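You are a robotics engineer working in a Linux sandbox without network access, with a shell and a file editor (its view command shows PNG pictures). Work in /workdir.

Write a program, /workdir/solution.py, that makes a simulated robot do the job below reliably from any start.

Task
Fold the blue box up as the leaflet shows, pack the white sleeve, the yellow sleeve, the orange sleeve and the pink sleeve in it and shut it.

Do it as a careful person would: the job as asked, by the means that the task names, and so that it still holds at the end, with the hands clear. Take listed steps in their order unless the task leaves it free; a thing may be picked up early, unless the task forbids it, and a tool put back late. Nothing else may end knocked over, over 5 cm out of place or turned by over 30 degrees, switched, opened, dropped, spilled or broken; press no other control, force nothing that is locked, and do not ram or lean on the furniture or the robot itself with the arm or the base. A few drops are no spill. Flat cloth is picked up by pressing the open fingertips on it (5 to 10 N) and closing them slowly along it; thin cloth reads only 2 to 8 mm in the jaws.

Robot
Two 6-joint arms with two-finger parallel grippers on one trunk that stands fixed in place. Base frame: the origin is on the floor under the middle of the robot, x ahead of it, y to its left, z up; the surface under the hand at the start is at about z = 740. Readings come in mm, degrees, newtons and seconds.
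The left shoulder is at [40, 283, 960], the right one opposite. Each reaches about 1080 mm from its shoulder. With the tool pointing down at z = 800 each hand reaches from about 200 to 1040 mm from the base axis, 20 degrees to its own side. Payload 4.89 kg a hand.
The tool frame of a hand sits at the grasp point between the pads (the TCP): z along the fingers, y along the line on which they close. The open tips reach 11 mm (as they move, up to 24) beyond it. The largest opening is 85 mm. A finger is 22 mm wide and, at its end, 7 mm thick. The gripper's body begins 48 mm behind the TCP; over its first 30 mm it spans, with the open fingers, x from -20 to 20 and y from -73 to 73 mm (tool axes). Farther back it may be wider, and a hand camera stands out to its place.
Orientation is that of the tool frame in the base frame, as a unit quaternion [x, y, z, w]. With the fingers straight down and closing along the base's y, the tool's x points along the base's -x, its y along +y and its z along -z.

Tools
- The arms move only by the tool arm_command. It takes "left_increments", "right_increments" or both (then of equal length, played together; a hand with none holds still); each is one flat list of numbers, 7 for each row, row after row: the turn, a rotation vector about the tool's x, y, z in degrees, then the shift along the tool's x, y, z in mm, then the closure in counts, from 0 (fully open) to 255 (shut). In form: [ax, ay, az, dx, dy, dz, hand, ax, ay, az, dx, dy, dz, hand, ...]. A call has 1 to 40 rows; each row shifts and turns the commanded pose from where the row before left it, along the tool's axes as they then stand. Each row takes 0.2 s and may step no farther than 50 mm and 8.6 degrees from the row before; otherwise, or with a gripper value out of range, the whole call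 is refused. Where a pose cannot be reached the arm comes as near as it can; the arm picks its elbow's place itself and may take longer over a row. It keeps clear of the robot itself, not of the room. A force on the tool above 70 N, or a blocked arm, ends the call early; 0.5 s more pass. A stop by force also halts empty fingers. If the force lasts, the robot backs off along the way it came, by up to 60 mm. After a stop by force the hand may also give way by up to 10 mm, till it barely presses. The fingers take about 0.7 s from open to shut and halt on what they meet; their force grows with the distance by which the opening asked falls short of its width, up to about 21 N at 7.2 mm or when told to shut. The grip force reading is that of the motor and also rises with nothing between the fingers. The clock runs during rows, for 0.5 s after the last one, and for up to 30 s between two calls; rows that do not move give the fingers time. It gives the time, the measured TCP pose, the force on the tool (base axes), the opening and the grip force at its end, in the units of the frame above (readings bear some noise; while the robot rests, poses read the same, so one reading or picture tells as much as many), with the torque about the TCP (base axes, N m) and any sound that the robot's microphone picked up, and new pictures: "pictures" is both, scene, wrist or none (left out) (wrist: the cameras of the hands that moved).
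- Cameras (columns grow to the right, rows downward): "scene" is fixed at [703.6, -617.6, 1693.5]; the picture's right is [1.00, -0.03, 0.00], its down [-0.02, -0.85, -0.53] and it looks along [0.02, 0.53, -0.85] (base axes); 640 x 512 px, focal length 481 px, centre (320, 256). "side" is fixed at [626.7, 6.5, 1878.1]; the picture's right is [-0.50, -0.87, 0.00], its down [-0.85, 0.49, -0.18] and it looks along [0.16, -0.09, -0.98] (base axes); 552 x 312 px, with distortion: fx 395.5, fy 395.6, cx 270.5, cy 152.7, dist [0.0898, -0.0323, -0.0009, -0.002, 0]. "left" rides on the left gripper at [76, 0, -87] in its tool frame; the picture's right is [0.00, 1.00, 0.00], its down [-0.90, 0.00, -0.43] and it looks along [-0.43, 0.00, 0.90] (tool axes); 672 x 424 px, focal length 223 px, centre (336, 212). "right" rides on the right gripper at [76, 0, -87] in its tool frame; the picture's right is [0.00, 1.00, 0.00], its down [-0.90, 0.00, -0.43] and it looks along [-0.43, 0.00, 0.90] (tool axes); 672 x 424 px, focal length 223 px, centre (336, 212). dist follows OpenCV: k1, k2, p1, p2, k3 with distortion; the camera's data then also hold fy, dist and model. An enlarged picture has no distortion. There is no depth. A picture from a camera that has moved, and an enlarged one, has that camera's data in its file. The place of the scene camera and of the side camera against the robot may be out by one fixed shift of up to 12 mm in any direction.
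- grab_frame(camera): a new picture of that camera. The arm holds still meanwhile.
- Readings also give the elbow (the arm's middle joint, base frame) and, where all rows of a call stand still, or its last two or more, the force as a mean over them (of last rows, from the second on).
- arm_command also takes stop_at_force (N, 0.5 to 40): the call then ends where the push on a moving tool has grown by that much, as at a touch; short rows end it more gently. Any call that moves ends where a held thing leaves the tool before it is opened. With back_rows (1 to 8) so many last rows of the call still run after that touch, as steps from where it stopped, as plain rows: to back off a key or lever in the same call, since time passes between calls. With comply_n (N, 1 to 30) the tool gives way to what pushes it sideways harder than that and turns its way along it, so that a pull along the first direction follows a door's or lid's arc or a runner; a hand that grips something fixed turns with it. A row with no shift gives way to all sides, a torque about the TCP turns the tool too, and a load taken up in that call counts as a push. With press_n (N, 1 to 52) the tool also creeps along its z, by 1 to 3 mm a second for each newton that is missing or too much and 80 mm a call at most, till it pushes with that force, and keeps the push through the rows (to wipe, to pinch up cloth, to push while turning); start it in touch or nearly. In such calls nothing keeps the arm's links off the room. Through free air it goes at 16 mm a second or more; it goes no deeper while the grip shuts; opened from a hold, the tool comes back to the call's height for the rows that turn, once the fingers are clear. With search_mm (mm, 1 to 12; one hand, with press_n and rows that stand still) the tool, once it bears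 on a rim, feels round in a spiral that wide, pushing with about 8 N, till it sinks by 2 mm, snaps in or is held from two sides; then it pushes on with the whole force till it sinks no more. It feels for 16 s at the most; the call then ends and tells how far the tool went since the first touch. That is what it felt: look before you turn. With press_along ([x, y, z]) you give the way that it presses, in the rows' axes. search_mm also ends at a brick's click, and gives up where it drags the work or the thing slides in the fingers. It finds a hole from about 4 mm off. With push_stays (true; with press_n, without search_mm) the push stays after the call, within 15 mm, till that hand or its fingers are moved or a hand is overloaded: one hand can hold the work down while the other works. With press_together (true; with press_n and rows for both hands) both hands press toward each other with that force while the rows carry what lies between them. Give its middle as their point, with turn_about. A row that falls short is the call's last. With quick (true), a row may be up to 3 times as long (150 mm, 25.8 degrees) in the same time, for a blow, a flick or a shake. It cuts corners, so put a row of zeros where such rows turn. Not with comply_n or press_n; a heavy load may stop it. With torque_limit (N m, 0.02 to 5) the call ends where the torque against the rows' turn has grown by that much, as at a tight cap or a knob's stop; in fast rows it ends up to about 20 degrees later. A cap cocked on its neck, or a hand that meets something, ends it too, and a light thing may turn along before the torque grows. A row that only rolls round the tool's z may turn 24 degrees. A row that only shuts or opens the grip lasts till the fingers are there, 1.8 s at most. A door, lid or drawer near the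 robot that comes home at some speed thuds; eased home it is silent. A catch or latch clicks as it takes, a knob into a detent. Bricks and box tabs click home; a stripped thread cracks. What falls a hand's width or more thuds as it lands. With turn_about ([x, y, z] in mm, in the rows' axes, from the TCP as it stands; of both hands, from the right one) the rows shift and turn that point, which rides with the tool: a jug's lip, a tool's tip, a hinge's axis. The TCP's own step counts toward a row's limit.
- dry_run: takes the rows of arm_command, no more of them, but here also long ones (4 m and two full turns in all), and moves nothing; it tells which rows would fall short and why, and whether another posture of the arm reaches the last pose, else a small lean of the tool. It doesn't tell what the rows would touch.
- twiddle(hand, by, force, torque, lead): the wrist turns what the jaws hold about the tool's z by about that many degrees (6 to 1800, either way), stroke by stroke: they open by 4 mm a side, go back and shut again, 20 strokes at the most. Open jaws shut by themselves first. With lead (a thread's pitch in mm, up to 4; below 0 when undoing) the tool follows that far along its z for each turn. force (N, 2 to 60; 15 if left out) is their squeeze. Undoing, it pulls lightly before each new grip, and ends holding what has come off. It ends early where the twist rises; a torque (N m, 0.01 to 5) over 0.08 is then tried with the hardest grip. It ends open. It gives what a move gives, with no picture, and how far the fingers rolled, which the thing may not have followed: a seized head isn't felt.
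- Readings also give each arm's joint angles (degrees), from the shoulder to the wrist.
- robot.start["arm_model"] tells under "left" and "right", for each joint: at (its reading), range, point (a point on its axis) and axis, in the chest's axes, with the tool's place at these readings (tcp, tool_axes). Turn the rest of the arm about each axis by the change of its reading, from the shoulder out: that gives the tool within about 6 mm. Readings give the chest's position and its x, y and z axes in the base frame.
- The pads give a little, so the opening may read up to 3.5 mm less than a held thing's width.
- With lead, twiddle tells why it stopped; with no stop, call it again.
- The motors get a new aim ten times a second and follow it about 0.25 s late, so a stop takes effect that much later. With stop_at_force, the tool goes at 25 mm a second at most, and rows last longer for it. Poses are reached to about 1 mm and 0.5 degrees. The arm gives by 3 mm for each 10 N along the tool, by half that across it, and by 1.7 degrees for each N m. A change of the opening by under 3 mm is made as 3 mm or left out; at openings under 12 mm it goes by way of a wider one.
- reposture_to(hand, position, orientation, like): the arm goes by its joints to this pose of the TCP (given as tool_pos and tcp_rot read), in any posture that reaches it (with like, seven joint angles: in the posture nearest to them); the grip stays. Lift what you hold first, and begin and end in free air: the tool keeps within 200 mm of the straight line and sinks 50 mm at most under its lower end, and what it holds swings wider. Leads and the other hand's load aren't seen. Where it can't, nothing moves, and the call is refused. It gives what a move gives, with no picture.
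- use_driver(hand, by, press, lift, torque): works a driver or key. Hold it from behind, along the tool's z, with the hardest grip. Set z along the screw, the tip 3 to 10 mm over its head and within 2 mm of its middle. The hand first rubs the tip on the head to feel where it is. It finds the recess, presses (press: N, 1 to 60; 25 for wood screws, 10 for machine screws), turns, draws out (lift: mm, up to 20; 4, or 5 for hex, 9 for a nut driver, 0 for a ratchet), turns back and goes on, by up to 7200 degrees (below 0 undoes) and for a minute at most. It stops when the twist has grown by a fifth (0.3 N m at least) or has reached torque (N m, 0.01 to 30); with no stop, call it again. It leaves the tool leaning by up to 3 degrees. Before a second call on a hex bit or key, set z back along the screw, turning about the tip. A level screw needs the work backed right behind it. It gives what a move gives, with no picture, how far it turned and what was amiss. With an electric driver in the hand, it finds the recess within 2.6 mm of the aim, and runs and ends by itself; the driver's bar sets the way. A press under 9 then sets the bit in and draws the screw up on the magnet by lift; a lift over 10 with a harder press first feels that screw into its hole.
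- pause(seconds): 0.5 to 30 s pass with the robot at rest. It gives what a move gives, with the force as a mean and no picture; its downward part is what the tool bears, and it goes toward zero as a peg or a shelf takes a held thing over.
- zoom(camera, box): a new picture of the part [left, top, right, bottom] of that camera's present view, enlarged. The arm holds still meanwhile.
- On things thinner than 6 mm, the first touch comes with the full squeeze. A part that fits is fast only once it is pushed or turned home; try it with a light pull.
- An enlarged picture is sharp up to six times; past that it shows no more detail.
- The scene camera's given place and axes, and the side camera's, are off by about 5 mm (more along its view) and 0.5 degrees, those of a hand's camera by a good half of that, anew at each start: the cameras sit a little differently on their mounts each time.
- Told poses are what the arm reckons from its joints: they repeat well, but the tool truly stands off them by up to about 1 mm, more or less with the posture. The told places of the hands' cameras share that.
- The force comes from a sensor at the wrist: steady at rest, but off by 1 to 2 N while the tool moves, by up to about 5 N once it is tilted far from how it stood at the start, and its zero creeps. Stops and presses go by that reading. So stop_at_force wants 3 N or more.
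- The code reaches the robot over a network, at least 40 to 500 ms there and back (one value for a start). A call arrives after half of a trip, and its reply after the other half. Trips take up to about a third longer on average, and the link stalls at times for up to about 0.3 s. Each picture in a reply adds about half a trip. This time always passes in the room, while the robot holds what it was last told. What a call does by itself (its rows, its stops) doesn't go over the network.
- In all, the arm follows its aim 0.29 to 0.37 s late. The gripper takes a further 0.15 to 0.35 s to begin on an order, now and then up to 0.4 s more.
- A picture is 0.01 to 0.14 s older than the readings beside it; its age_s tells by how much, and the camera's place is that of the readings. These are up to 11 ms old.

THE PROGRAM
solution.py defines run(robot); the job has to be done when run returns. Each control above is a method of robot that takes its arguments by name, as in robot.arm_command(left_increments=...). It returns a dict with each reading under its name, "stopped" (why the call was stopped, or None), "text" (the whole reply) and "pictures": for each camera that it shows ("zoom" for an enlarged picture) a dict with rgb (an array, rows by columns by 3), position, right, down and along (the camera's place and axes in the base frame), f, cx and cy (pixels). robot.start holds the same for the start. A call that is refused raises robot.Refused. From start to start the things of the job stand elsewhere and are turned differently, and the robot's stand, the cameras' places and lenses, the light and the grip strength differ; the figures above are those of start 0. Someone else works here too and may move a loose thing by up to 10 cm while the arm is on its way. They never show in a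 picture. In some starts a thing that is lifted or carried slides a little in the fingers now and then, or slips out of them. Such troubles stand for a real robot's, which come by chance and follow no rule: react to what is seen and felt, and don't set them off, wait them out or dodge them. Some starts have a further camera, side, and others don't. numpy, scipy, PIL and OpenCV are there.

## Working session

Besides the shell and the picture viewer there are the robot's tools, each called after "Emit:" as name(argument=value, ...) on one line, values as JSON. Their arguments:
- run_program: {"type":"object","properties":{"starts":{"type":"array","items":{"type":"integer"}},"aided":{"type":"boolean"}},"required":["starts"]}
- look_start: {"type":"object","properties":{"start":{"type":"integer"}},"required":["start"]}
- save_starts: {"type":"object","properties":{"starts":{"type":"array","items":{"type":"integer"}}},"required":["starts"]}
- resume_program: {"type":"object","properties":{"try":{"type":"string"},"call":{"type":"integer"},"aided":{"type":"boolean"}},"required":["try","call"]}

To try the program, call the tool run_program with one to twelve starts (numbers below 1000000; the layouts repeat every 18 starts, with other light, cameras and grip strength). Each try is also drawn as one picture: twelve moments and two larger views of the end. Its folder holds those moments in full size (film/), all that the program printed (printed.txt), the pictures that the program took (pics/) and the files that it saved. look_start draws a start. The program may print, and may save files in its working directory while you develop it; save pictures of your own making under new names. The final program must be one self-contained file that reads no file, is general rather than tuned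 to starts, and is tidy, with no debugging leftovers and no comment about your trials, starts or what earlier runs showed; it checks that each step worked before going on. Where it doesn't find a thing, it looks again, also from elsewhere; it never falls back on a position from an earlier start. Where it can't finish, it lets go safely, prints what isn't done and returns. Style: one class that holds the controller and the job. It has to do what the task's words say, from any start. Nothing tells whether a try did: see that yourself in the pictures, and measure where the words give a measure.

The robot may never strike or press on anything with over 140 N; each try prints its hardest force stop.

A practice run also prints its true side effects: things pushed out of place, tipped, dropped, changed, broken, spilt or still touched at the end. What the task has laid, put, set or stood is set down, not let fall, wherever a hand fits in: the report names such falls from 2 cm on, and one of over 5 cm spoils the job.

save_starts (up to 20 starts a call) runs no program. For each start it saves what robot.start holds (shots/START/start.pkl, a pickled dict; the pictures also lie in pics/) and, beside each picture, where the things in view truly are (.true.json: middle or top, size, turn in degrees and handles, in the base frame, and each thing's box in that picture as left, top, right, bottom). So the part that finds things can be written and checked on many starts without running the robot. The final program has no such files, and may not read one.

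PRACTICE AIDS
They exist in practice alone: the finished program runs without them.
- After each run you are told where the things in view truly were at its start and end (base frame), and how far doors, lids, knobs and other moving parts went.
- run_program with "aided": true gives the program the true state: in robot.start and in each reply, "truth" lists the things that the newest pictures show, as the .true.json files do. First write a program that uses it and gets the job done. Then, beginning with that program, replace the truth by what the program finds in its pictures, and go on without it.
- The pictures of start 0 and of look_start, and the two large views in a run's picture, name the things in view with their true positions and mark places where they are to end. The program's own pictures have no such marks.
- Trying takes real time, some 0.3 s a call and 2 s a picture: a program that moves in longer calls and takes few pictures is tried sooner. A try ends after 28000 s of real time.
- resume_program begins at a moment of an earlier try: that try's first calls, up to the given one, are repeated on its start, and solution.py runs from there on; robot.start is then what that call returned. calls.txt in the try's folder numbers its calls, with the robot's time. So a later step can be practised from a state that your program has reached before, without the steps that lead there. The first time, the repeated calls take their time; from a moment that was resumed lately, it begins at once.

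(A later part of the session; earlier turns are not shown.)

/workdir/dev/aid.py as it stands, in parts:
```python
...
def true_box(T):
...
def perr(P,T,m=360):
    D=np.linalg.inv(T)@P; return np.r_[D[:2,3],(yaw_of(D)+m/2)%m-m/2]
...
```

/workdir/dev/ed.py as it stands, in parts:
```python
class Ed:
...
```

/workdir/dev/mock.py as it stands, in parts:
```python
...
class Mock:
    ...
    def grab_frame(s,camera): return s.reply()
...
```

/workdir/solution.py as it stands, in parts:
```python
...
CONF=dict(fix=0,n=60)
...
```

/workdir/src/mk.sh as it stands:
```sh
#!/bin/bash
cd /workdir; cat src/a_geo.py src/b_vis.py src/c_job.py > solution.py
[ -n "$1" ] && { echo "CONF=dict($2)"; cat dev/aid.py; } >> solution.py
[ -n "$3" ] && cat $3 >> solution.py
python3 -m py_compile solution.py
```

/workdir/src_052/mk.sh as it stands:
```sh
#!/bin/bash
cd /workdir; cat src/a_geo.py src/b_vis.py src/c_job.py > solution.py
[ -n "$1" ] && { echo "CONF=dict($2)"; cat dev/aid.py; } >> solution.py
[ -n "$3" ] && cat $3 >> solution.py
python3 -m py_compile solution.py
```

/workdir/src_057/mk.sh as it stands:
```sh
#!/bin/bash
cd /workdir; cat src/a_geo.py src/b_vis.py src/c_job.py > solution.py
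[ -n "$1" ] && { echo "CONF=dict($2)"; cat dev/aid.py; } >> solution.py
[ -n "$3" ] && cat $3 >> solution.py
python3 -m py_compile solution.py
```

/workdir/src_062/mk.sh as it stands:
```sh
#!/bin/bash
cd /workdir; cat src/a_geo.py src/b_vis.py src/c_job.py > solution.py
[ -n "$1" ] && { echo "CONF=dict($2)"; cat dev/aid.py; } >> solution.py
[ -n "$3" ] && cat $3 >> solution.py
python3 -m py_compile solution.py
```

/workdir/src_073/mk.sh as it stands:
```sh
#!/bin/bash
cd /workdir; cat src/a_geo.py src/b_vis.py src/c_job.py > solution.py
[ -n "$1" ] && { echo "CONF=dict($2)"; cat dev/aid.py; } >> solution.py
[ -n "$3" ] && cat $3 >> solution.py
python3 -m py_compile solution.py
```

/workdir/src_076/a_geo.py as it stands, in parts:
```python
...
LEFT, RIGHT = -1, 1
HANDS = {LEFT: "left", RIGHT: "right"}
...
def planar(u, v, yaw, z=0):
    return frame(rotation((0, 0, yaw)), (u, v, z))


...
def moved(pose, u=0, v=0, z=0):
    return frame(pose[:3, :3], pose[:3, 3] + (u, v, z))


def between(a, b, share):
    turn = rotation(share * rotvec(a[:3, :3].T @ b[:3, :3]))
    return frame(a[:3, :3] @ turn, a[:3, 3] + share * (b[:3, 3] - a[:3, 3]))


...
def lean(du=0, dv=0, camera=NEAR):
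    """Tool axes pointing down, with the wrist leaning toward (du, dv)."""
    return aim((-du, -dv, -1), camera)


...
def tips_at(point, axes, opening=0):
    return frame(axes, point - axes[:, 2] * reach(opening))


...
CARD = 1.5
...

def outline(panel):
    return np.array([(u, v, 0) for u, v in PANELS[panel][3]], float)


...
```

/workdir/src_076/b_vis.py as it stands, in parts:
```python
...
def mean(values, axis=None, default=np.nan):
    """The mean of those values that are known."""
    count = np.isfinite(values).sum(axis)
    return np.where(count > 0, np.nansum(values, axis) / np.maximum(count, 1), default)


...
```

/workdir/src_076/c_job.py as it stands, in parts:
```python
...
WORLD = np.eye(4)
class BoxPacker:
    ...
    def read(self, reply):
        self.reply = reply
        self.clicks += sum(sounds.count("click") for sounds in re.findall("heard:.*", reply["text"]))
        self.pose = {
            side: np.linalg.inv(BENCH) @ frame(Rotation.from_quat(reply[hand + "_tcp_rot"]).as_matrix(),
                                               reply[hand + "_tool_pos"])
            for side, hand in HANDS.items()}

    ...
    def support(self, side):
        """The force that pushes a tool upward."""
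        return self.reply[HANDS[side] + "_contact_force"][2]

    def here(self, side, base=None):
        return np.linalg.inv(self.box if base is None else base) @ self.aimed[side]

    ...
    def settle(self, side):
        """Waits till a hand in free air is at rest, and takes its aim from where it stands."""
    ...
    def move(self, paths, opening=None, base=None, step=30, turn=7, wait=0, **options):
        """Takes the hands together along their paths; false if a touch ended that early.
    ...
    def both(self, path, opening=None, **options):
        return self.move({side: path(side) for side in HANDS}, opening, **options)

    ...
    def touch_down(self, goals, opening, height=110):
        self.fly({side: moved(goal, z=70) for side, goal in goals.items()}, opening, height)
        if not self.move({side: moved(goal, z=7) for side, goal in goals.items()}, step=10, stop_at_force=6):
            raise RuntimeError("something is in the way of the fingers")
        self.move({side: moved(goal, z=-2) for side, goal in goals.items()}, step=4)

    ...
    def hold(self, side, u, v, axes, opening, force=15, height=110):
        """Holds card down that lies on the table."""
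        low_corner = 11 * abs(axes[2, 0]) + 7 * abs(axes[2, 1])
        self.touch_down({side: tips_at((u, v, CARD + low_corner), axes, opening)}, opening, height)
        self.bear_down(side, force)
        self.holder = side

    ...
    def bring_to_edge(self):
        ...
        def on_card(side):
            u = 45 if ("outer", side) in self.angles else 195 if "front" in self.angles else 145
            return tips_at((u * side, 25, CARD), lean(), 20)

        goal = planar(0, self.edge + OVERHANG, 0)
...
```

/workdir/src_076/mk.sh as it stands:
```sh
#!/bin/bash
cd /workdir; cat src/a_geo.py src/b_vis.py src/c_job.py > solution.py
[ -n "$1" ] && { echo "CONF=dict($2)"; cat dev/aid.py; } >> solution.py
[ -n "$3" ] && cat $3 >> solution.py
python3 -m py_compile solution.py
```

```bash
cd /workdir && cat > dev/x9.py <<'E'
def run(robot):
    s=BoxPacker(robot)
    def truth():
        T={}
        T.update({t['name']:t for t in robot.grab_frame(camera='scene').get('truth') or []})
        return true_box(T)[0]
    A,B=planar(-35,490,-9),planar(0,478,0)
    s.box=A; s.opening={h:20 for h in HANDS}
    for op,dz in CONF['var']:
        stops=[]; n=0; slip=[]; Fz=[]
        for rnd in range(CONF['n']):
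            s.aimed=dict(s.pose); s.both(lambda h:moved(s.here(h),z=25),step=10); s.both(lambda h:s.here(h),op,wait=2)
            t=truth(); s.box=s.box if t is None else t
            on={h:tips_at((145*h,25,CARD),lean(),op) for h in HANDS}
            s.move({h:[moved(on[h],z=20),moved(on[h],z=4)] for h in HANDS},step=12)
            held={h:moved(on[h],z=dz) for h in HANDS}; s.move(held,step=4)
            Fz.append(s.support(LEFT))
            a=s.box
            for k in range(8):
                b=(A,B)[(k+1)%2]; n+=1
                try: s.both(lambda h:[between(a,b,x)@held[h] for x in np.linspace(0,1,7)],base=WORLD,step=12,turn=3)
                except RuntimeError as e: stops.append((k,str(e)[31:52],str(e).split(' at ')[1][:4])); break
                a=b; s.box=b
                if k==0:
                    t=truth()
                    if t is not None: slip.append(np.abs(perr(t,b)))
        _print(op,dz,'slides',n,'F',round(np.mean(Fz),1),'slip',np.mean(slip,0),'stops',stops)
E
src/mk.sh aid "fix=0,n=20,var=[(20,-7),(0,-7),(20,-4),(50,-7)]" dev/x9.py
```

```text
(no output)
```

Emit:
resume_program(try="076_start77", call=75, aided=true)

```text
start 77: the program crashed; ended at 628 s after 320 calls; force stops 6, the hardest at 72 N; side effects: dozen box right side is still touched; dozen box left side is still touched; picture: runs/080_start77/film.png
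truly, at the start (base frame, mm): blue box middle [604.0, 97.0, 741.0], turned -142.0 degrees; white sleeve middle [547.0, 415.0, 762.0], turned -153.0 degrees; blue box inside top [607.0, 94.0, 742.0], turned -142.0 degrees; yellow sleeve middle [657.0, 568.0, 762.0], turned 117.0 degrees; orange sleeve middle [558.0, -235.0, 762.0], turned -13.0 degrees; pink sleeve middle [578.0, -366.0, 762.0], turned 175.0 degrees; blue box left front ear middle [654.0, 272.0, 741.0], turned to -0.0 degrees (shut 90.0, open 0.0); blue box right lid wing middle [639.0, -157.0, 741.0], turned to 0.0 degrees (shut 90.0, open 0.0); blue box left inner wall middle [771.0, 226.0, 741.0], turned to 0.0 degrees (shut 90.0, open 0.0); blue box left wall top middle [745.0, 206.0, 741.0], turned to 0.0 degrees (shut 90.0, open 0.0); blue box left outer wall middle [718.0, 186.0, 741.0], turned to 0.0 degrees (shut 90.0, open 0.0); blue box lid middle [738.0, -75.0, 741.0], turned to 0.0 degrees (shut 90.0, open 0.0); blue box right back ear middle [555.0, -78.0, 741.0], turned to 0.0 degrees (shut 90.0, open 0.0); blue box tuck flap middle [803.0, -158.0, 741.0], turned to -0.0 degrees (shut 90.0, open 0.0); blue box back wall middle [671.0, 10.0, 741.0], turned to -0.0 degrees (shut 90.0, open 0.0); blue box front wall middle [537.0, 183.0, 741.0], turned to 0.0 degrees (shut 90.0, open 0.0)
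truly, at the end (base frame, mm): blue box middle [496.0, 36.0, 741.0], turned -99.0 degrees; white sleeve middle [547.0, 415.0, 762.0], turned -153.0 degrees; blue box inside top [500.0, 35.0, 742.0], turned -99.0 degrees; yellow sleeve middle [657.0, 568.0, 762.0], turned 117.0 degrees; orange sleeve middle [734.0, -308.0, 762.0], turned -30.0 degrees; pink sleeve middle [588.0, -387.0, 762.0], turned -150.0 degrees; blue box right outer wall middle [472.0, -107.0, 741.0], turned to -0.0 degrees (shut 90.0, open 0.0); blue box left outer wall middle [519.0, 178.0, 741.0], turned to -0.0 degrees (shut 90.0, open 0.0); blue box left wall top middle [525.0, 211.0, 741.0], turned to 1.1 degrees (shut 90.0, open 0.0); blue box right wall top middle [467.0, -140.0, 741.0], turned to 1.2 degrees (shut 90.0, open 0.0); blue box left inner wall middle [530.0, 244.0, 742.0], turned to -0.2 degrees (shut 90.0, open 0.0); blue box right inner wall middle [461.0, -172.0, 742.0], turned to -0.2 degrees (shut 90.0, open 0.0); blue box left back ear middle [626.0, 163.0, 741.0], turned to 0.3 degrees (shut 90.0, open 0.0); blue box right back ear middle [579.0, -126.0, 741.0], turned to 0.1 degrees (shut 90.0, open 0.0); blue box right front ear middle [365.0, -91.0, 741.0], turned to -0.2 degrees (shut 90.0, open 0.0); blue box left front ear middle [413.0, 198.0, 741.0], turned to 0.0 degrees (shut 90.0, open 0.0)
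truly, parts that move: blue box left front ear turns from 90 (shut) to 0 (open) degrees: -0 at the start, -0 to 0.1 on the way, 0 at the end; blue box right lid wing turns from 90 (shut) to 0 (open) degrees: 0 at the start, 0 to 0 on the way, 0 at the end; blue box left inner wall turns from 90 (shut) to 0 (open) degrees: 0 at the start, -0.2 to 0 on the way, -0.2 at the end; blue box left wall top turns from 90 (shut) to 0 (open) degrees: 0 at the start, 0 to 1.8 on the way, 1.1 at the end; blue box left outer wall turns from 90 (shut) to 0 (open) degrees: 0 at the start, -0.1 to 0 on the way, -0 at the end; blue box lid turns from 90 (shut) to 0 (open) degrees: 0 at the start, 0 to 0 on the way, 0 at the end; blue box right back ear turns from 90 (shut) to 0 (open) degrees: 0 at the start, 0 to 0.1 on the way, 0.1 at the end; blue box tuck flap turns from 90 (shut) to 0 (open) degrees: -0 at the start, -0 to -0 on the way, -0 at the end
20 -7 slides 138 F 18.9 slip [7.9 2.8 1.3] stops [(1, 'row 4 (left hand): th', '70 N'), (5, 'row 4 (left hand): th', '70 N'), (7, 'row 1 (left hand): th', '70 N'), (0, 'row 4 (right hand): t', '70 N'), (0, 'row 4 (right hand): t', '70 N')]
Traceback (most recent call last):
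  File "solution.py", line 1699, in run
    held={h:moved(on[h],z=dz) for h in HANDS}; s.move(held,step=4)
                                               ~~~~~~^^^^^^^^^^^^^
  File "solution.py", line 665, in move
    return self.play(rows + rows[-1:] * wait, options)
           ~~~~~~~~~^^^^^^^^^^^^^^^^^^^^^^^^^^^^^^^^^^
  File "solution.py", line 693, in play
    raise RuntimeError("a move was stopped: " + stopped)
RuntimeError: a move was stopped: stopped in row 3 (left hand): the force on the tool passed its limit at 72 N (the readings are from after the stop); the commanded pose is now the measured one
```

```bash
cd /workdir && python - <<'E'
s=open('dev/x9.py').read()
s=s.replace("""held={h:moved(on[h],z=dz) for h in HANDS}; s.move(held,step=4)
""","""held={h:moved(on[h],z=dz) for h in HANDS}
            try: s.move(held,step=4)
            except RuntimeError as e: stops.append('press'); continue
""").replace("for op,dz in CONF['var']:","for op,dz,ax in CONF['var']:\n        ax=eval(ax)").replace("lean(),op)","ax(h),op)").replace("str(e)[31:52]","str(e)[31:40]").replace("_print(op,dz,","_print(op,dz,ax(1)[:,2].round(2),ax(1)[:,1].round(1),")
open('dev/x9.py','w').write(s)
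E
src/mk.sh aid "fix=0,n=16,var=[(20,-4,'lambda h:lean()'),(50,-7,'lambda h:lean()'),(20,-7,'lambda h:lean(0,-0.25)')]" dev/x9.py
```

```text
(no output)
```

Emit:
resume_program(try="076_start77", call=75, aided=true)

```text
start 77: the program ran to its end; ended at 1245 s after 688 calls; force stops 4, the hardest at 70 N; side effects: dozen box right side is still touched; dozen box left side is still touched; picture: runs/081_start77/film.png
truly, at the start (base frame, mm): blue box middle [604.0, 97.0, 741.0], turned -142.0 degrees; white sleeve middle [547.0, 415.0, 762.0], turned -153.0 degrees; blue box inside top [607.0, 94.0, 742.0], turned -142.0 degrees; yellow sleeve middle [657.0, 568.0, 762.0], turned 117.0 degrees; orange sleeve middle [558.0, -235.0, 762.0], turned -13.0 degrees; pink sleeve middle [578.0, -366.0, 762.0], turned 175.0 degrees; blue box left front ear middle [654.0, 272.0, 741.0], turned to -0.0 degrees (shut 90.0, open 0.0); blue box right lid wing middle [639.0, -157.0, 741.0], turned to 0.0 degrees (shut 90.0, open 0.0); blue box left inner wall middle [771.0, 226.0, 741.0], turned to 0.0 degrees (shut 90.0, open 0.0); blue box left wall top middle [745.0, 206.0, 741.0], turned to 0.0 degrees (shut 90.0, open 0.0); blue box left outer wall middle [718.0, 186.0, 741.0], turned to 0.0 degrees (shut 90.0, open 0.0); blue box lid middle [738.0, -75.0, 741.0], turned to 0.0 degrees (shut 90.0, open 0.0); blue box right back ear middle [555.0, -78.0, 741.0], turned to 0.0 degrees (shut 90.0, open 0.0); blue box tuck flap middle [803.0, -158.0, 741.0], turned to -0.0 degrees (shut 90.0, open 0.0); blue box back wall middle [671.0, 10.0, 741.0], turned to -0.0 degrees (shut 90.0, open 0.0); blue box front wall middle [537.0,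 183.0, 741.0], turned to 0.0 degrees (shut 90.0, open 0.0)
truly, at the end (base frame, mm): blue box middle [491.0, 35.0, 741.0], turned -98.0 degrees; white sleeve middle [547.0, 415.0, 762.0], turned -153.0 degrees; blue box inside top [495.0, 34.0, 742.0], turned -98.0 degrees; yellow sleeve middle [657.0, 568.0, 762.0], turned 117.0 degrees; orange sleeve middle [734.0, -308.0, 762.0], turned -30.0 degrees; pink sleeve middle [588.0, -387.0, 762.0], turned -150.0 degrees; blue box right outer wall middle [470.0, -108.0, 741.0], turned to -0.1 degrees (shut 90.0, open 0.0); blue box left outer wall middle [511.0, 178.0, 741.0], turned to -0.0 degrees (shut 90.0, open 0.0); blue box right wall top middle [465.0, -141.0, 741.0], turned to 1.1 degrees (shut 90.0, open 0.0); blue box left wall top middle [516.0, 211.0, 741.0], turned to 0.9 degrees (shut 90.0, open 0.0); blue box right inner wall middle [461.0, -174.0, 741.0], turned to -0.3 degrees (shut 90.0, open 0.0); blue box left inner wall middle [521.0, 243.0, 741.0], turned to -0.2 degrees (shut 90.0, open 0.0); blue box left back ear middle [619.0, 164.0, 741.0], turned to 0.1 degrees (shut 90.0, open 0.0); blue box right back ear middle [577.0, -126.0, 741.0], turned to 0.1 degrees (shut 90.0, open 0.0); blue box right front ear middle [363.0, -95.0, 741.0], turned to -0.4 degrees (shut 90.0, open 0.0); blue box left front ear middle [405.0, 195.0, 741.0], turned to 0.1 degrees (shut 90.0, open 0.0)
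truly, parts that move: blue box left front ear turns from 90 (shut) to 0 (open) degrees: -0 at the start, -0 to 0.2 on the way, 0.1 at the end; blue box right lid wing turns from 90 (shut) to 0 (open) degrees: 0 at the start, 0 to 0 on the way, 0 at the end; blue box left inner wall turns from 90 (shut) to 0 (open) degrees: 0 at the start, -0.3 to 0.1 on the way, -0.2 at the end; blue box left wall top turns from 90 (shut) to 0 (open) degrees: 0 at the start, 0 to 1.6 on the way, 0.9 at the end; blue box left outer wall turns from 90 (shut) to 0 (open) degrees: 0 at the start, -0.1 to 0.1 on the way, -0 at the end; blue box lid turns from 90 (shut) to 0 (open) degrees: 0 at the start, 0 to 0 on the way, 0 at the end; blue box right back ear turns from 90 (shut) to 0 (open) degrees: 0 at the start, 0 to 0.1 on the way, 0.1 at the end; blue box tuck flap turns from 90 (shut) to 0 (open) degrees: -0 at the start, -0 to -0 on the way, -0 at the end
20 -4 [ 0.  0. -1.] [-1. -0. -0.] slides 108 F 17.7 slip [7.2 3.  1.2] stops [(2, 'row 5 (ri', '70 N'), (0, 'row 6 (ri', '70 N'), (5, 'row 4 (le', '70 N'), (1, 'row 6 (le', '70 N')]
50 -7 [ 0.  0. -1.] [-1. -0. -0.] slides 128 F 16.0 slip [16.3  5.4  2.4] stops []
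20 -7 [ 0.   0.2 -1. ] [-1.  0. -0.] slides 128 F 22.9 slip [7.7 2.4 1.3] stops []
```

```bash
cd /workdir && grep -n "^def outline" -B3 src/*.py | head; python - <<'E'
import sys; sys.path.insert(0,'dev')
from ed import Ed
rep=Ed('a_geo.py')
rep('''def outline(panel):''','''def standing(u, v, axes, opening):
    """The pose in which the fingertips stand on card that lies on the table."""
    low_corner = 11 * abs(axes[2, 0]) + 7 * abs(axes[2, 1])
    return tips_at((u, v, CARD + low_corner), axes, opening)


def outline(panel):''')
rep=Ed('c_job.py')
rep('''        low_corner = 11 * abs(axes[2, 0]) + 7 * abs(axes[2, 1])
        self.touch_down({side: tips_at((u, v, CARD + low_corner), axes, opening)}, opening, height)
''','''        self.touch_down({side: standing(u, v, axes, opening)}, opening, height)
''')
rep('''            return tips_at((u * side, 25, CARD), lean(), 20)
''','''            return standing(u * side, 25, lean(0, -0.15), 20)
''')
s=open('dev/x9.py').read()
s=s.replace("tips_at((145*h,25,CARD),ax(h),op)","standing(145*h,25,ax(h),op)").replace("s.both(lambda h:s.here(h),op,wait=2)","s.both(lambda h:s.here(h),op,wait=2); s.settle(LEFT); s.settle(RIGHT)")
open('dev/x9.py','w').write(s)
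E
src/mk.sh aid "fix=0,n=32,var=[(20,-7,'lambda h:lean(0,-0.15)')]" dev/x9.py
```

```text
src/a_geo.py-175-    return tips_at(point + normal * (CARD / 2 + gap + half_width), axes)
src/a_geo.py-176-
src/a_geo.py-177-
src/a_geo.py:178:def outline(panel):
```

Emit:
resume_program(try="076_start77", call=75, aided=true)

```text
start 77: the program ran to its end; ended at 929 s after 507 calls; force stops 0; side effects: dozen box right side is still touched; dozen box left side is still touched; picture: runs/082_start77/film.png
truly, at the start (base frame, mm): blue box middle [604.0, 97.0, 741.0], turned -142.0 degrees; white sleeve middle [547.0, 415.0, 762.0], turned -153.0 degrees; blue box inside top [607.0, 94.0, 742.0], turned -142.0 degrees; yellow sleeve middle [657.0, 568.0, 762.0], turned 117.0 degrees; orange sleeve middle [558.0, -235.0, 762.0], turned -13.0 degrees; pink sleeve middle [578.0, -366.0, 762.0], turned 175.0 degrees; blue box left front ear middle [654.0, 272.0, 741.0], turned to -0.0 degrees (shut 90.0, open 0.0); blue box right lid wing middle [639.0, -157.0, 741.0], turned to 0.0 degrees (shut 90.0, open 0.0); blue box left inner wall middle [771.0, 226.0, 741.0], turned to 0.0 degrees (shut 90.0, open 0.0); blue box left wall top middle [745.0, 206.0, 741.0], turned to 0.0 degrees (shut 90.0, open 0.0); blue box left outer wall middle [718.0, 186.0, 741.0], turned to 0.0 degrees (shut 90.0, open 0.0); blue box lid middle [738.0, -75.0, 741.0], turned to 0.0 degrees (shut 90.0, open 0.0); blue box right back ear middle [555.0, -78.0, 741.0], turned to 0.0 degrees (shut 90.0, open 0.0); blue box tuck flap middle [803.0, -158.0, 741.0], turned to -0.0 degrees (shut 90.0, open 0.0); blue box back wall middle [671.0, 10.0, 741.0], turned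 to -0.0 degrees (shut 90.0, open 0.0); blue box front wall middle [537.0, 183.0, 741.0], turned to 0.0 degrees (shut 90.0, open 0.0)
truly, at the end (base frame, mm): blue box middle [493.0, 33.0, 741.0], turned -98.0 degrees; white sleeve middle [547.0, 415.0, 762.0], turned -153.0 degrees; blue box inside top [497.0, 32.0, 742.0], turned -98.0 degrees; yellow sleeve middle [657.0, 568.0, 762.0], turned 117.0 degrees; orange sleeve middle [734.0, -308.0, 762.0], turned -30.0 degrees; pink sleeve middle [588.0, -387.0, 762.0], turned -150.0 degrees; blue box right outer wall middle [473.0, -110.0, 741.0], turned to -0.1 degrees (shut 90.0, open 0.0); blue box left outer wall middle [514.0, 175.0, 741.0], turned to -0.0 degrees (shut 90.0, open 0.0); blue box right wall top middle [468.0, -143.0, 741.0], turned to 1.2 degrees (shut 90.0, open 0.0); blue box left wall top middle [519.0, 208.0, 741.0], turned to 0.9 degrees (shut 90.0, open 0.0); blue box left inner wall middle [524.0, 241.0, 741.0], turned to -0.1 degrees (shut 90.0, open 0.0); blue box right inner wall middle [463.0, -176.0, 742.0], turned to -0.1 degrees (shut 90.0, open 0.0); blue box left back ear middle [622.0, 162.0, 741.0], turned to 0.1 degrees (shut 90.0, open 0.0); blue box right back ear middle [579.0, -128.0, 741.0], turned to 0.1 degrees (shut 90.0, open 0.0); blue box right front ear middle [365.0, -97.0, 741.0], turned to -0.2 degrees (shut 90.0, open 0.0); blue box left front ear middle [408.0, 193.0, 741.0], turned to 0.1 degrees (shut 90.0, open 0.0)
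truly, parts that move: blue box left front ear turns from 90 (shut) to 0 (open) degrees: -0 at the start, -0 to 0.1 on the way, 0.1 at the end; blue box right lid wing turns from 90 (shut) to 0 (open) degrees: 0 at the start, 0 to 0 on the way, 0 at the end; blue box left inner wall turns from 90 (shut) to 0 (open) degrees: 0 at the start, -0.1 to 0 on the way, -0.1 at the end; blue box left wall top turns from 90 (shut) to 0 (open) degrees: 0 at the start, 0 to 1.4 on the way, 0.9 at the end; blue box left outer wall turns from 90 (shut) to 0 (open) degrees: 0 at the start, -0.1 to 0 on the way, -0 at the end; blue box lid turns from 90 (shut) to 0 (open) degrees: 0 at the start, 0 to 0 on the way, 0 at the end; blue box right back ear turns from 90 (shut) to 0 (open) degrees: 0 at the start, 0 to 0.1 on the way, 0.1 at the end; blue box tuck flap turns from 90 (shut) to 0 (open) degrees: -0 at the start, -0 to -0 on the way, -0 at the end
20 -7 [ 0.   0.1 -1. ] [-1.  0. -0.] slides 256 F 15.6 slip [7.9 2.5 1.3] stops []
```

```bash
cd /workdir && src/mk.sh && awk 'length>120{print FILENAME": "FNR": "length}' solution.py; grep -n -i -E "truth|open\(|pickle|CONF|_print" solution.py; tail -5 solution.py; rm -rf src_083; cp -r src src_083; cp solution.py src_083/solution_083.py
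```

```text
        print("The box is folded, packed and shut.")


def run(robot):
    BoxPacker(robot).run()
```

Emit:
run_program(starts=[81,82,83,84,85,86,87,88,89,90,91,92], aided=false)

```text
start 81: the program ran to its end; ended at 908 s after 462 calls; force stops 0; side effects: none; picture: runs/083_start81/film.png
truly, at the start (base frame, mm): blue box middle [679.0, 78.0, 741.0], turned -73.0 degrees; white sleeve middle [864.0, 447.0, 762.0], turned -123.0 degrees; blue box inside top [683.0, 79.0, 742.0], turned -73.0 degrees; yellow sleeve middle [688.0, 434.0, 762.0], turned -12.0 degrees; orange sleeve middle [734.0, -260.0, 762.0], turned -132.0 degrees; pink sleeve middle [576.0, -350.0, 762.0], turned -8.0 degrees; blue box left inner wall middle [619.0, 280.0, 741.0], turned to 0.0 degrees (shut 90.0, open 0.0); blue box left wall top middle [628.0, 249.0, 741.0], turned to 0.0 degrees (shut 90.0, open 0.0); blue box left outer wall middle [638.0, 217.0, 741.0], turned to 0.0 degrees (shut 90.0, open 0.0); blue box left back ear middle [740.0, 250.0, 741.0], turned to 0.0 degrees (shut 90.0, open 0.0); blue box left front ear middle [533.0, 188.0, 741.0], turned to -0.0 degrees (shut 90.0, open 0.0); blue box left lid wing middle [855.0, 265.0, 741.0], turned to 0.0 degrees (shut 90.0, open 0.0); blue box back wall middle [784.0, 110.0, 741.0], turned to -0.0 degrees (shut 90.0, open 0.0); blue box right front ear middle [618.0, -93.0, 741.0], turned to -0.0 degrees (shut 90.0, open 0.0); blue box front wall middle [574.0, 47.0, 741.0], turned to 0.0 degrees (shut 90.0, open 0.0); blue box lid middle [888.0, 141.0, 741.0], turned to -0.0 degrees (shut 90.0, open 0.0)
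truly, at the end (base frame, mm): blue box middle [627.0, 1.0, 741.0], turned -90.0 degrees; white sleeve middle [635.0, 39.0, 764.0], turned -179.0 degrees; blue box inside top [631.0, 1.0, 742.0], turned -90.0 degrees; yellow sleeve middle [636.0, 83.0, 764.0], turned 1.0 degrees; orange sleeve middle [637.0, -5.0, 764.0], turned -179.0 degrees; pink sleeve middle [638.0, -67.0, 764.0], turned 1.0 degrees; blue box right wall top middle [627.0, -110.0, 803.0], turned to 88.8 degrees (shut 90.0, open 0.0); blue box left wall top middle [627.0, 112.0, 803.0], turned to 87.1 degrees (shut 90.0, open 0.0); blue box right lid wing middle [624.0, -104.0, 778.0], turned to 89.0 degrees (shut 90.0, open 0.0); blue box left lid wing middle [623.0, 106.0, 778.0], turned to 89.0 degrees (shut 90.0, open 0.0); blue box right front ear middle [584.0, -110.0, 771.0], turned to 89.7 degrees (shut 90.0, open 0.0); blue box left front ear middle [583.0, 112.0, 771.0], turned to 89.7 degrees (shut 90.0, open 0.0); blue box right outer wall middle [627.0, -113.0, 772.0], turned to 89.6 degrees (shut 90.0, open 0.0); blue box left outer wall middle [627.0, 115.0, 772.0], turned to 89.6 degrees (shut 90.0, open 0.0); blue box right inner wall middle [627.0, -107.0, 773.0], turned to 90.5 degrees (shut 90.0, open 0.0); blue box left inner wall middle [627.0, 109.0, 773.0], turned to 92.2 degrees (shut 90.0, open 0.0)
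truly, parts that move: blue box left inner wall turns from 90 (shut) to 0 (open) degrees: 0 at the start, -0.6 to 107.2 on the way, 92.2 at the end; blue box left wall top turns from 90 (shut) to 0 (open) degrees: 0 at the start, -0.2 to 101.1 on the way, 87.1 at the end; blue box left outer wall turns from 90 (shut) to 0 (open) degrees: 0 at the start, 0 to 90 on the way, 89.6 at the end; blue box left back ear turns from 90 (shut) to 0 (open) degrees: 0 at the start, -6.6 to 160 on the way, 89.7 at the end; blue box left front ear turns from 90 (shut) to 0 (open) degrees: -0 at the start, -10.1 to 158.4 on the way, 89.7 at the end; blue box left lid wing turns from 90 (shut) to 0 (open) degrees: 0 at the start, -0.1 to 116.9 on the way, 89 at the end; blue box back wall turns from 90 (shut) to 0 (open) degrees: -0 at the start, -0 to 91.3 on the way, 91.2 at the end; blue box right front ear turns from 90 (shut) to 0 (open) degrees: -0 at the start, -10.1 to 157.1 on the way, 89.7 at the end
The box is folded, packed and shut.

start 82: the program ran to its end; ended at 1123 s after 509 calls; force stops 1, the hardest at 70 N; side effects: none; picture: runs/083_start82/film.png
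truly, at the start (base frame, mm): blue box middle [656.0, -57.0, 741.0], turned -142.0 degrees; white sleeve middle [620.0, 231.0, 762.0], turned 56.0 degrees; blue box inside top [659.0, -60.0, 742.0], turned -142.0 degrees; yellow sleeve middle [562.0, 367.0, 762.0], turned 153.0 degrees; orange sleeve middle [525.0, -336.0, 762.0], turned -60.0 degrees; pink sleeve middle [640.0, -444.0, 762.0], turned 178.0 degrees; blue box left front ear middle [707.0, 118.0, 741.0], turned to -0.0 degrees (shut 90.0, open 0.0); blue box front wall middle [590.0, 30.0, 741.0], turned to 0.0 degrees (shut 90.0, open 0.0); blue box right inner wall middle [489.0, -185.0, 741.0], turned to 0.0 degrees (shut 90.0, open 0.0); blue box left outer wall middle [771.0, 31.0, 741.0], turned to 0.0 degrees (shut 90.0, open 0.0); blue box left wall top middle [797.0, 51.0, 741.0], turned to 0.0 degrees (shut 90.0, open 0.0); blue box right wall top middle [516.0, -165.0, 741.0], turned to 0.0 degrees (shut 90.0, open 0.0); blue box left inner wall middle [823.0, 72.0, 741.0], turned to 0.0 degrees (shut 90.0, open 0.0); blue box right outer wall middle [542.0, -145.0, 741.0], turned to 0.0 degrees (shut 90.0, open 0.0); blue box right back ear middle [606.0, -232.0, 741.0], turned to 0.0 degrees (shut 90.0, open 0.0); blue box right front ear middle [474.0, -61.0, 741.0], turned to -0.0 degrees (shut 90.0, open 0.0)
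truly, at the end (base frame, mm): blue box middle [627.0, -1.0, 741.0], turned -90.0 degrees; white sleeve middle [635.0, 33.0, 764.0], turned 0.0 degrees; blue box inside top [631.0, -1.0, 742.0], turned -90.0 degrees; yellow sleeve middle [638.0, 77.0, 764.0], turned 180.0 degrees; orange sleeve middle [633.0, -11.0, 764.0], turned 0.0 degrees; pink sleeve middle [633.0, -70.0, 764.0], turned 180.0 degrees; blue box left wall top middle [627.0, 110.0, 803.0], turned to 88.5 degrees (shut 90.0, open 0.0); blue box right wall top middle [626.0, -112.0, 803.0], turned to 87.6 degrees (shut 90.0, open 0.0); blue box left lid wing middle [624.0, 105.0, 778.0], turned to 89.0 degrees (shut 90.0, open 0.0); blue box right lid wing middle [622.0, -106.0, 778.0], turned to 89.0 degrees (shut 90.0, open 0.0); blue box left front ear middle [584.0, 111.0, 771.0], turned to 89.7 degrees (shut 90.0, open 0.0); blue box right front ear middle [583.0, -112.0, 771.0], turned to 89.7 degrees (shut 90.0, open 0.0); blue box left outer wall middle [627.0, 113.0, 772.0], turned to 89.6 degrees (shut 90.0, open 0.0); blue box right outer wall middle [626.0, -114.0, 772.0], turned to 89.6 degrees (shut 90.0, open 0.0); blue box left inner wall middle [627.0, 108.0, 773.0], turned to 90.9 degrees (shut 90.0, open 0.0); blue box right inner wall middle [626.0, -109.0, 773.0], turned to 91.8 degrees (shut 90.0, open 0.0)
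truly, parts that move: blue box left front ear turns from 90 (shut) to 0 (open) degrees: -0 at the start, -9.5 to 159.8 on the way, 89.7 at the end; blue box front wall turns from 90 (shut) to 0 (open) degrees: 0 at the start, 0 to 142.7 on the way, 89.2 at the end; blue box right inner wall turns from 90 (shut) to 0 (open) degrees: 0 at the start, -0.1 to 107.5 on the way, 91.8 at the end; blue box left outer wall turns from 90 (shut) to 0 (open) degrees: 0 at the start, 0 to 91.4 on the way, 89.6 at the end; blue box left wall top turns from 90 (shut) to 0 (open) degrees: 0 at the start, -0.3 to 102.8 on the way, 88.5 at the end; blue box right wall top turns from 90 (shut) to 0 (open) degrees: 0 at the start, -0.6 to 100.4 on the way, 87.6 at the end; blue box left inner wall turns from 90 (shut) to 0 (open) degrees: 0 at the start, -1.1 to 105.9 on the way, 90.9 at the end; blue box right outer wall turns from 90 (shut) to 0 (open) degrees: 0 at the start, -0.1 to 90 on the way, 89.6 at the end
Could not raise the back wall: a move was stopped: stopped in row 27 (right hand): the force on the tool passed its limit at 70 N (the readings are from after the stop); the commanded pose is now the measured one.
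The box is folded, packed and shut.

start 83: the program ran to its end; ended at 990 s after 476 calls; force stops 0; side effects: none; picture: runs/083_start83/film.png
truly, at the start (base frame, mm): blue box middle [599.0, -117.0, 741.0], turned -67.0 degrees; white sleeve middle [745.0, 211.0, 762.0], turned -31.0 degrees; blue box inside top [603.0, -115.0, 742.0], turned -67.0 degrees; yellow sleeve middle [546.0, 318.0, 762.0], turned 101.0 degrees; orange sleeve middle [839.0, -427.0, 762.0], turned 90.0 degrees; pink sleeve middle [619.0, -540.0, 762.0], turned 35.0 degrees; blue box left back ear middle [642.0, 60.0, 741.0], turned to 0.0 degrees (shut 90.0, open 0.0); blue box right front ear middle [556.0, -294.0, 741.0], turned to -0.0 degrees (shut 90.0, open 0.0); blue box left lid wing middle [754.0, 88.0, 741.0], turned to 0.0 degrees (shut 90.0, open 0.0); blue box left wall top middle [530.0, 47.0, 741.0], turned to 0.0 degrees (shut 90.0, open 0.0); blue box left outer wall middle [543.0, 16.0, 741.0], turned to 0.0 degrees (shut 90.0, open 0.0); blue box left inner wall middle [517.0, 77.0, 741.0], turned to 0.0 degrees (shut 90.0, open 0.0); blue box right wall top middle [668.0, -281.0, 741.0], turned to 0.0 degrees (shut 90.0, open 0.0); blue box right outer wall middle [655.0, -250.0, 741.0], turned to 0.0 degrees (shut 90.0, open 0.0); blue box right inner wall middle [681.0, -311.0, 741.0], turned to 0.0 degrees (shut 90.0, open 0.0); blue box back wall middle [700.0, -74.0, 741.0], turned to -0.0 degrees (shut 90.0, open 0.0)
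truly, at the end (base frame, mm): blue box middle [627.0, -2.0, 741.0], turned -90.0 degrees; white sleeve middle [634.0, 31.0, 764.0], turned 1.0 degrees; blue box inside top [631.0, -2.0, 742.0], turned -90.0 degrees; yellow sleeve middle [637.0, 75.0, 764.0], turned -179.0 degrees; orange sleeve middle [634.0, -13.0, 764.0], turned 1.0 degrees; pink sleeve middle [635.0, -72.0, 764.0], turned 1.0 degrees; blue box right wall top middle [628.0, -113.0, 803.0], turned to 90.0 degrees (shut 90.0, open 0.0); blue box left wall top middle [627.0, 109.0, 803.0], turned to 89.4 degrees (shut 90.0, open 0.0); blue box right lid wing middle [624.0, -107.0, 777.0], turned to 89.1 degrees (shut 90.0, open 0.0); blue box left lid wing middle [623.0, 103.0, 777.0], turned to 89.1 degrees (shut 90.0, open 0.0); blue box left front ear middle [584.0, 109.0, 771.0], turned to 89.7 degrees (shut 90.0, open 0.0); blue box right outer wall middle [628.0, -116.0, 772.0], turned to 89.6 degrees (shut 90.0, open 0.0); blue box left outer wall middle [627.0, 112.0, 772.0], turned to 89.6 degrees (shut 90.0, open 0.0); blue box right inner wall middle [628.0, -110.0, 772.0], turned to 89.3 degrees (shut 90.0, open 0.0); blue box left inner wall middle [627.0, 106.0, 772.0], turned to 89.9 degrees (shut 90.0, open 0.0); blue box right back ear middle [670.0, -113.0, 770.0], turned to 89.7 degrees (shut 90.0, open 0.0)
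truly, parts that move: blue box left back ear turns from 90 (shut) to 0 (open) degrees: 0 at the start, -6.9 to 159.8 on the way, 89.7 at the end; blue box right front ear turns from 90 (shut) to 0 (open) degrees: -0 at the start, -8.9 to 156.2 on the way, 89.7 at the end; blue box left lid wing turns from 90 (shut) to 0 (open) degrees: 0 at the start, -0.4 to 117.4 on the way, 89.1 at the end; blue box left wall top turns from 90 (shut) to 0 (open) degrees: 0 at the start, -0.2 to 100.9 on the way, 89.4 at the end; blue box left outer wall turns from 90 (shut) to 0 (open) degrees: 0 at the start, -0.1 to 90.1 on the way, 89.6 at the end; blue box left inner wall turns from 90 (shut) to 0 (open) degrees: 0 at the start, -0.6 to 103.4 on the way, 89.9 at the end; blue box right wall top turns from 90 (shut) to 0 (open) degrees: 0 at the start, -0.2 to 102.4 on the way, 90 at the end; blue box right outer wall turns from 90 (shut) to 0 (open) degrees: 0 at the start, 0 to 90.3 on the way, 89.6 at the end
Could not pack the orange sleeve: a move was stopped: stopped in row 13 (right hand): the held thing left the tool; the commanded pose is now the measured one.
The box is folded, packed and shut.

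start 84: the program ran to its end; ended at 1019 s after 473 calls; force stops 0; side effects: none; picture: runs/083_start84/film.png
truly, at the start (base frame, mm): blue box middle [593.0, -77.0, 741.0], turned -94.0 degrees; white sleeve middle [578.0, 262.0, 762.0], turned 146.0 degrees; blue box inside top [597.0, -77.0, 742.0], turned -94.0 degrees; yellow sleeve middle [616.0, 400.0, 762.0], turned 50.0 degrees; orange sleeve middle [591.0, -369.0, 762.0], turned -10.0 degrees; pink sleeve middle [614.0, -510.0, 762.0], turned 166.0 degrees; blue box left inner wall middle [607.0, 133.0, 741.0], turned to 0.0 degrees (shut 90.0, open 0.0); blue box right back ear middle [691.0, -231.0, 741.0], turned to 0.0 degrees (shut 90.0, open 0.0); blue box right inner wall middle [579.0, -287.0, 741.0], turned to 0.0 degrees (shut 90.0, open 0.0); blue box right wall top middle [581.0, -254.0, 741.0], turned to 0.0 degrees (shut 90.0, open 0.0); blue box left wall top middle [605.0, 100.0, 741.0], turned to 0.0 degrees (shut 90.0, open 0.0); blue box right outer wall middle [583.0, -221.0, 741.0], turned to 0.0 degrees (shut 90.0, open 0.0); blue box right lid wing middle [806.0, -221.0, 741.0], turned to 0.0 degrees (shut 90.0, open 0.0); blue box left back ear middle [711.0, 62.0, 741.0], turned to 0.0 degrees (shut 90.0, open 0.0); blue box left outer wall middle [603.0, 67.0, 741.0], turned to 0.0 degrees (shut 90.0, open 0.0); blue box left front ear middle [495.0, 77.0, 741.0], turned to -0.0 degrees (shut 90.0, open 0.0)
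truly, at the end (base frame, mm): blue box middle [624.0, -3.0, 741.0], turned -90.0 degrees; white sleeve middle [633.0, 32.0, 764.0], turned 180.0 degrees; blue box inside top [628.0, -3.0, 742.0], turned -90.0 degrees; yellow sleeve middle [634.0, 76.0, 764.0], turned 0.0 degrees; orange sleeve middle [629.0, -12.0, 764.0], turned 0.0 degrees; pink sleeve middle [633.0, -73.0, 764.0], turned -179.0 degrees; blue box left wall top middle [624.0, 108.0, 803.0], turned to 88.1 degrees (shut 90.0, open 0.0); blue box right wall top middle [624.0, -114.0, 803.0], turned to 88.3 degrees (shut 90.0, open 0.0); blue box left lid wing middle [620.0, 102.0, 778.0], turned to 89.0 degrees (shut 90.0, open 0.0); blue box right lid wing middle [620.0, -108.0, 778.0], turned to 89.0 degrees (shut 90.0, open 0.0); blue box left front ear middle [581.0, 108.0, 771.0], turned to 89.7 degrees (shut 90.0, open 0.0); blue box right front ear middle [580.0, -114.0, 771.0], turned to 89.7 degrees (shut 90.0, open 0.0); blue box left outer wall middle [624.0, 111.0, 772.0], turned to 89.6 degrees (shut 90.0, open 0.0); blue box right outer wall middle [624.0, -117.0, 772.0], turned to 89.6 degrees (shut 90.0, open 0.0); blue box left inner wall middle [624.0, 105.0, 773.0], turned to 91.2 degrees (shut 90.0, open 0.0); blue box right inner wall middle [624.0, -111.0, 773.0], turned to 91.0 degrees (shut 90.0, open 0.0)
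truly, parts that move: blue box left inner wall turns from 90 (shut) to 0 (open) degrees: 0 at the start, -0.3 to 107.4 on the way, 91.2 at the end; blue box right back ear turns from 90 (shut) to 0 (open) degrees: 0 at the start, -6.7 to 156.6 on the way, 89.7 at the end; blue box right inner wall turns from 90 (shut) to 0 (open) degrees: 0 at the start, -0.1 to 107.3 on the way, 91 at the end; blue box right wall top turns from 90 (shut) to 0 (open) degrees: 0 at the start, -0.2 to 101.7 on the way, 88.3 at the end; blue box left wall top turns from 90 (shut) to 0 (open) degrees: 0 at the start, -0.3 to 100.8 on the way, 88.1 at the end; blue box right outer wall turns from 90 (shut) to 0 (open) degrees: 0 at the start, 0 to 90.1 on the way, 89.6 at the end; blue box right lid wing turns from 90 (shut) to 0 (open) degrees: 0 at the start, -0.2 to 117.1 on the way, 89 at the end; blue box left back ear turns from 90 (shut) to 0 (open) degrees: 0 at the start, -6.7 to 160.6 on the way, 89.7 at the end
The box is folded, packed and shut.

start 85: the program ran to its end; ended at 841 s after 452 calls; force stops 0; side effects: none; picture: runs/083_start85/film.png
truly, at the start (base frame, mm): blue box middle [654.0, -51.0, 741.0], turned -90.0 degrees; white sleeve middle [690.0, 271.0, 762.0], turned -16.0 degrees; blue box inside top [658.0, -51.0, 742.0], turned -90.0 degrees; yellow sleeve middle [832.0, 389.0, 762.0], turned -39.0 degrees; orange sleeve middle [627.0, -344.0, 762.0], turned -8.0 degrees; pink sleeve middle [670.0, -542.0, 762.0], turned -53.0 degrees; blue box right inner wall middle [655.0, -262.0, 741.0], turned to 0.0 degrees (shut 90.0, open 0.0); blue box left inner wall middle [653.0, 159.0, 741.0], turned to 0.0 degrees (shut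 90.0, open 0.0); blue box left wall top middle [653.0, 126.0, 741.0], turned to 0.0 degrees (shut 90.0, open 0.0); blue box right wall top middle [655.0, -229.0, 741.0], turned to 0.0 degrees (shut 90.0, open 0.0); blue box left outer wall middle [653.0, 93.0, 741.0], turned to 0.0 degrees (shut 90.0, open 0.0); blue box right outer wall middle [655.0, -196.0, 741.0], turned to 0.0 degrees (shut 90.0, open 0.0); blue box left front ear middle [545.0, 95.0, 741.0], turned to -0.0 degrees (shut 90.0, open 0.0); blue box left back ear middle [761.0, 96.0, 741.0], turned to 0.0 degrees (shut 90.0, open 0.0); blue box right back ear middle [763.0, -197.0, 741.0], turned to 0.0 degrees (shut 90.0, open 0.0); blue box right front ear middle [547.0, -199.0, 741.0], turned to -0.0 degrees (shut 90.0, open 0.0)
truly, at the end (base frame, mm): blue box middle [624.0, 0.0, 741.0], turned -90.0 degrees; blue box inside top [628.0, 0.0, 742.0], turned -90.0 degrees; yellow sleeve middle [634.0, 79.0, 764.0], turned 0.0 degrees; orange sleeve middle [633.0, -9.0, 764.0], turned 1.0 degrees; pink sleeve middle [633.0, -69.0, 764.0], turned 0.0 degrees; blue box right wall top middle [624.0, -111.0, 803.0], turned to 88.5 degrees (shut 90.0, open 0.0); blue box left wall top middle [624.0, 111.0, 803.0], turned to 88.7 degrees (shut 90.0, open 0.0); blue box right lid wing middle [620.0, -106.0, 778.0], turned to 89.0 degrees (shut 90.0, open 0.0); blue box left lid wing middle [620.0, 105.0, 778.0], turned to 89.0 degrees (shut 90.0, open 0.0); blue box right front ear middle [580.0, -111.0, 771.0], turned to 89.7 degrees (shut 90.0, open 0.0); blue box left front ear middle [581.0, 111.0, 771.0], turned to 89.7 degrees (shut 90.0, open 0.0); blue box right outer wall middle [624.0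, -114.0, 772.0], turned to 89.6 degrees (shut 90.0, open 0.0); blue box left outer wall middle [624.0, 113.0, 772.0], turned to 89.6 degrees (shut 90.0, open 0.0); blue box right inner wall middle [624.0, -109.0, 773.0], turned to 90.9 degrees (shut 90.0, open 0.0); blue box left inner wall middle [624.0, 108.0, 773.0], turned to 90.7 degrees (shut 90.0, open 0.0); blue box right back ear middle [666.0, -111.0, 770.0], turned to 89.7 degrees (shut 90.0, open 0.0)
truly, parts that move: blue box right inner wall turns from 90 (shut) to 0 (open) degrees: 0 at the start, -0.5 to 105.3 on the way, 90.9 at the end; blue box left inner wall turns from 90 (shut) to 0 (open) degrees: 0 at the start, -0.7 to 106.7 on the way, 90.7 at the end; blue box left wall top turns from 90 (shut) to 0 (open) degrees: 0 at the start, -0.2 to 100.1 on the way, 88.7 at the end; blue box right wall top turns from 90 (shut) to 0 (open) degrees: 0 at the start, -0.2 to 103.1 on the way, 88.5 at the end; blue box left outer wall turns from 90 (shut) to 0 (open) degrees: 0 at the start, 0 to 90.1 on the way, 89.6 at the end; blue box right outer wall turns from 90 (shut) to 0 (open) degrees: 0 at the start, 0 to 90.4 on the way, 89.6 at the end; blue box left front ear turns from 90 (shut) to 0 (open) degrees: -0 at the start, -9.6 to 159.9 on the way, 89.7 at the end; blue box left back ear turns from 90 (shut) to 0 (open) degrees: 0 at the start, -6.9 to 159.9 on the way, 89.7 at the end
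The box is folded, packed and shut.

start 86: the program ran to its end; ended at 1095 s after 460 calls; force stops 0; side effects: none; picture: runs/083_start86/film.png
truly, at the start (base frame, mm): blue box middle [587.0, -99.0, 741.0], turned -63.0 degrees; white sleeve middle [670.0, 239.0, 762.0], turned 2.0 degrees; blue box inside top [590.0, -97.0, 742.0], turned -63.0 degrees; yellow sleeve middle [552.0, 376.0, 762.0], turned -15.0 degrees; orange sleeve middle [554.0, -431.0, 762.0], turned -6.0 degrees; pink sleeve middle [580.0, -545.0, 762.0], turned -14.0 degrees; blue box left back ear middle [617.0, 81.0, 741.0], turned to 0.0 degrees (shut 90.0, open 0.0); blue box left wall top middle [506.0, 60.0, 741.0], turned to 0.0 degrees (shut 90.0, open 0.0); blue box left inner wall middle [491.0, 89.0, 741.0], turned to 0.0 degrees (shut 90.0, open 0.0); blue box left outer wall middle [521.0, 30.0, 741.0], turned to 0.0 degrees (shut 90.0, open 0.0); blue box left lid wing middle [726.0, 116.0, 741.0], turned to 0.0 degrees (shut 90.0, open 0.0); blue box back wall middle [684.0, -49.0, 741.0], turned to -0.0 degrees (shut 90.0, open 0.0); blue box right front ear middle [557.0, -278.0, 741.0], turned to -0.0 degrees (shut 90.0, open 0.0); blue box left front ear middle [424.0, -17.0, 741.0], turned to -0.0 degrees (shut 90.0, open 0.0); blue box right inner wall middle [682.0, -287.0, 741.0], turned to 0.0 degrees (shut 90.0, open 0.0); blue box lid middle [781.0, 0.0, 741.0], turned to -0.0 degrees (shut 90.0, open 0.0)
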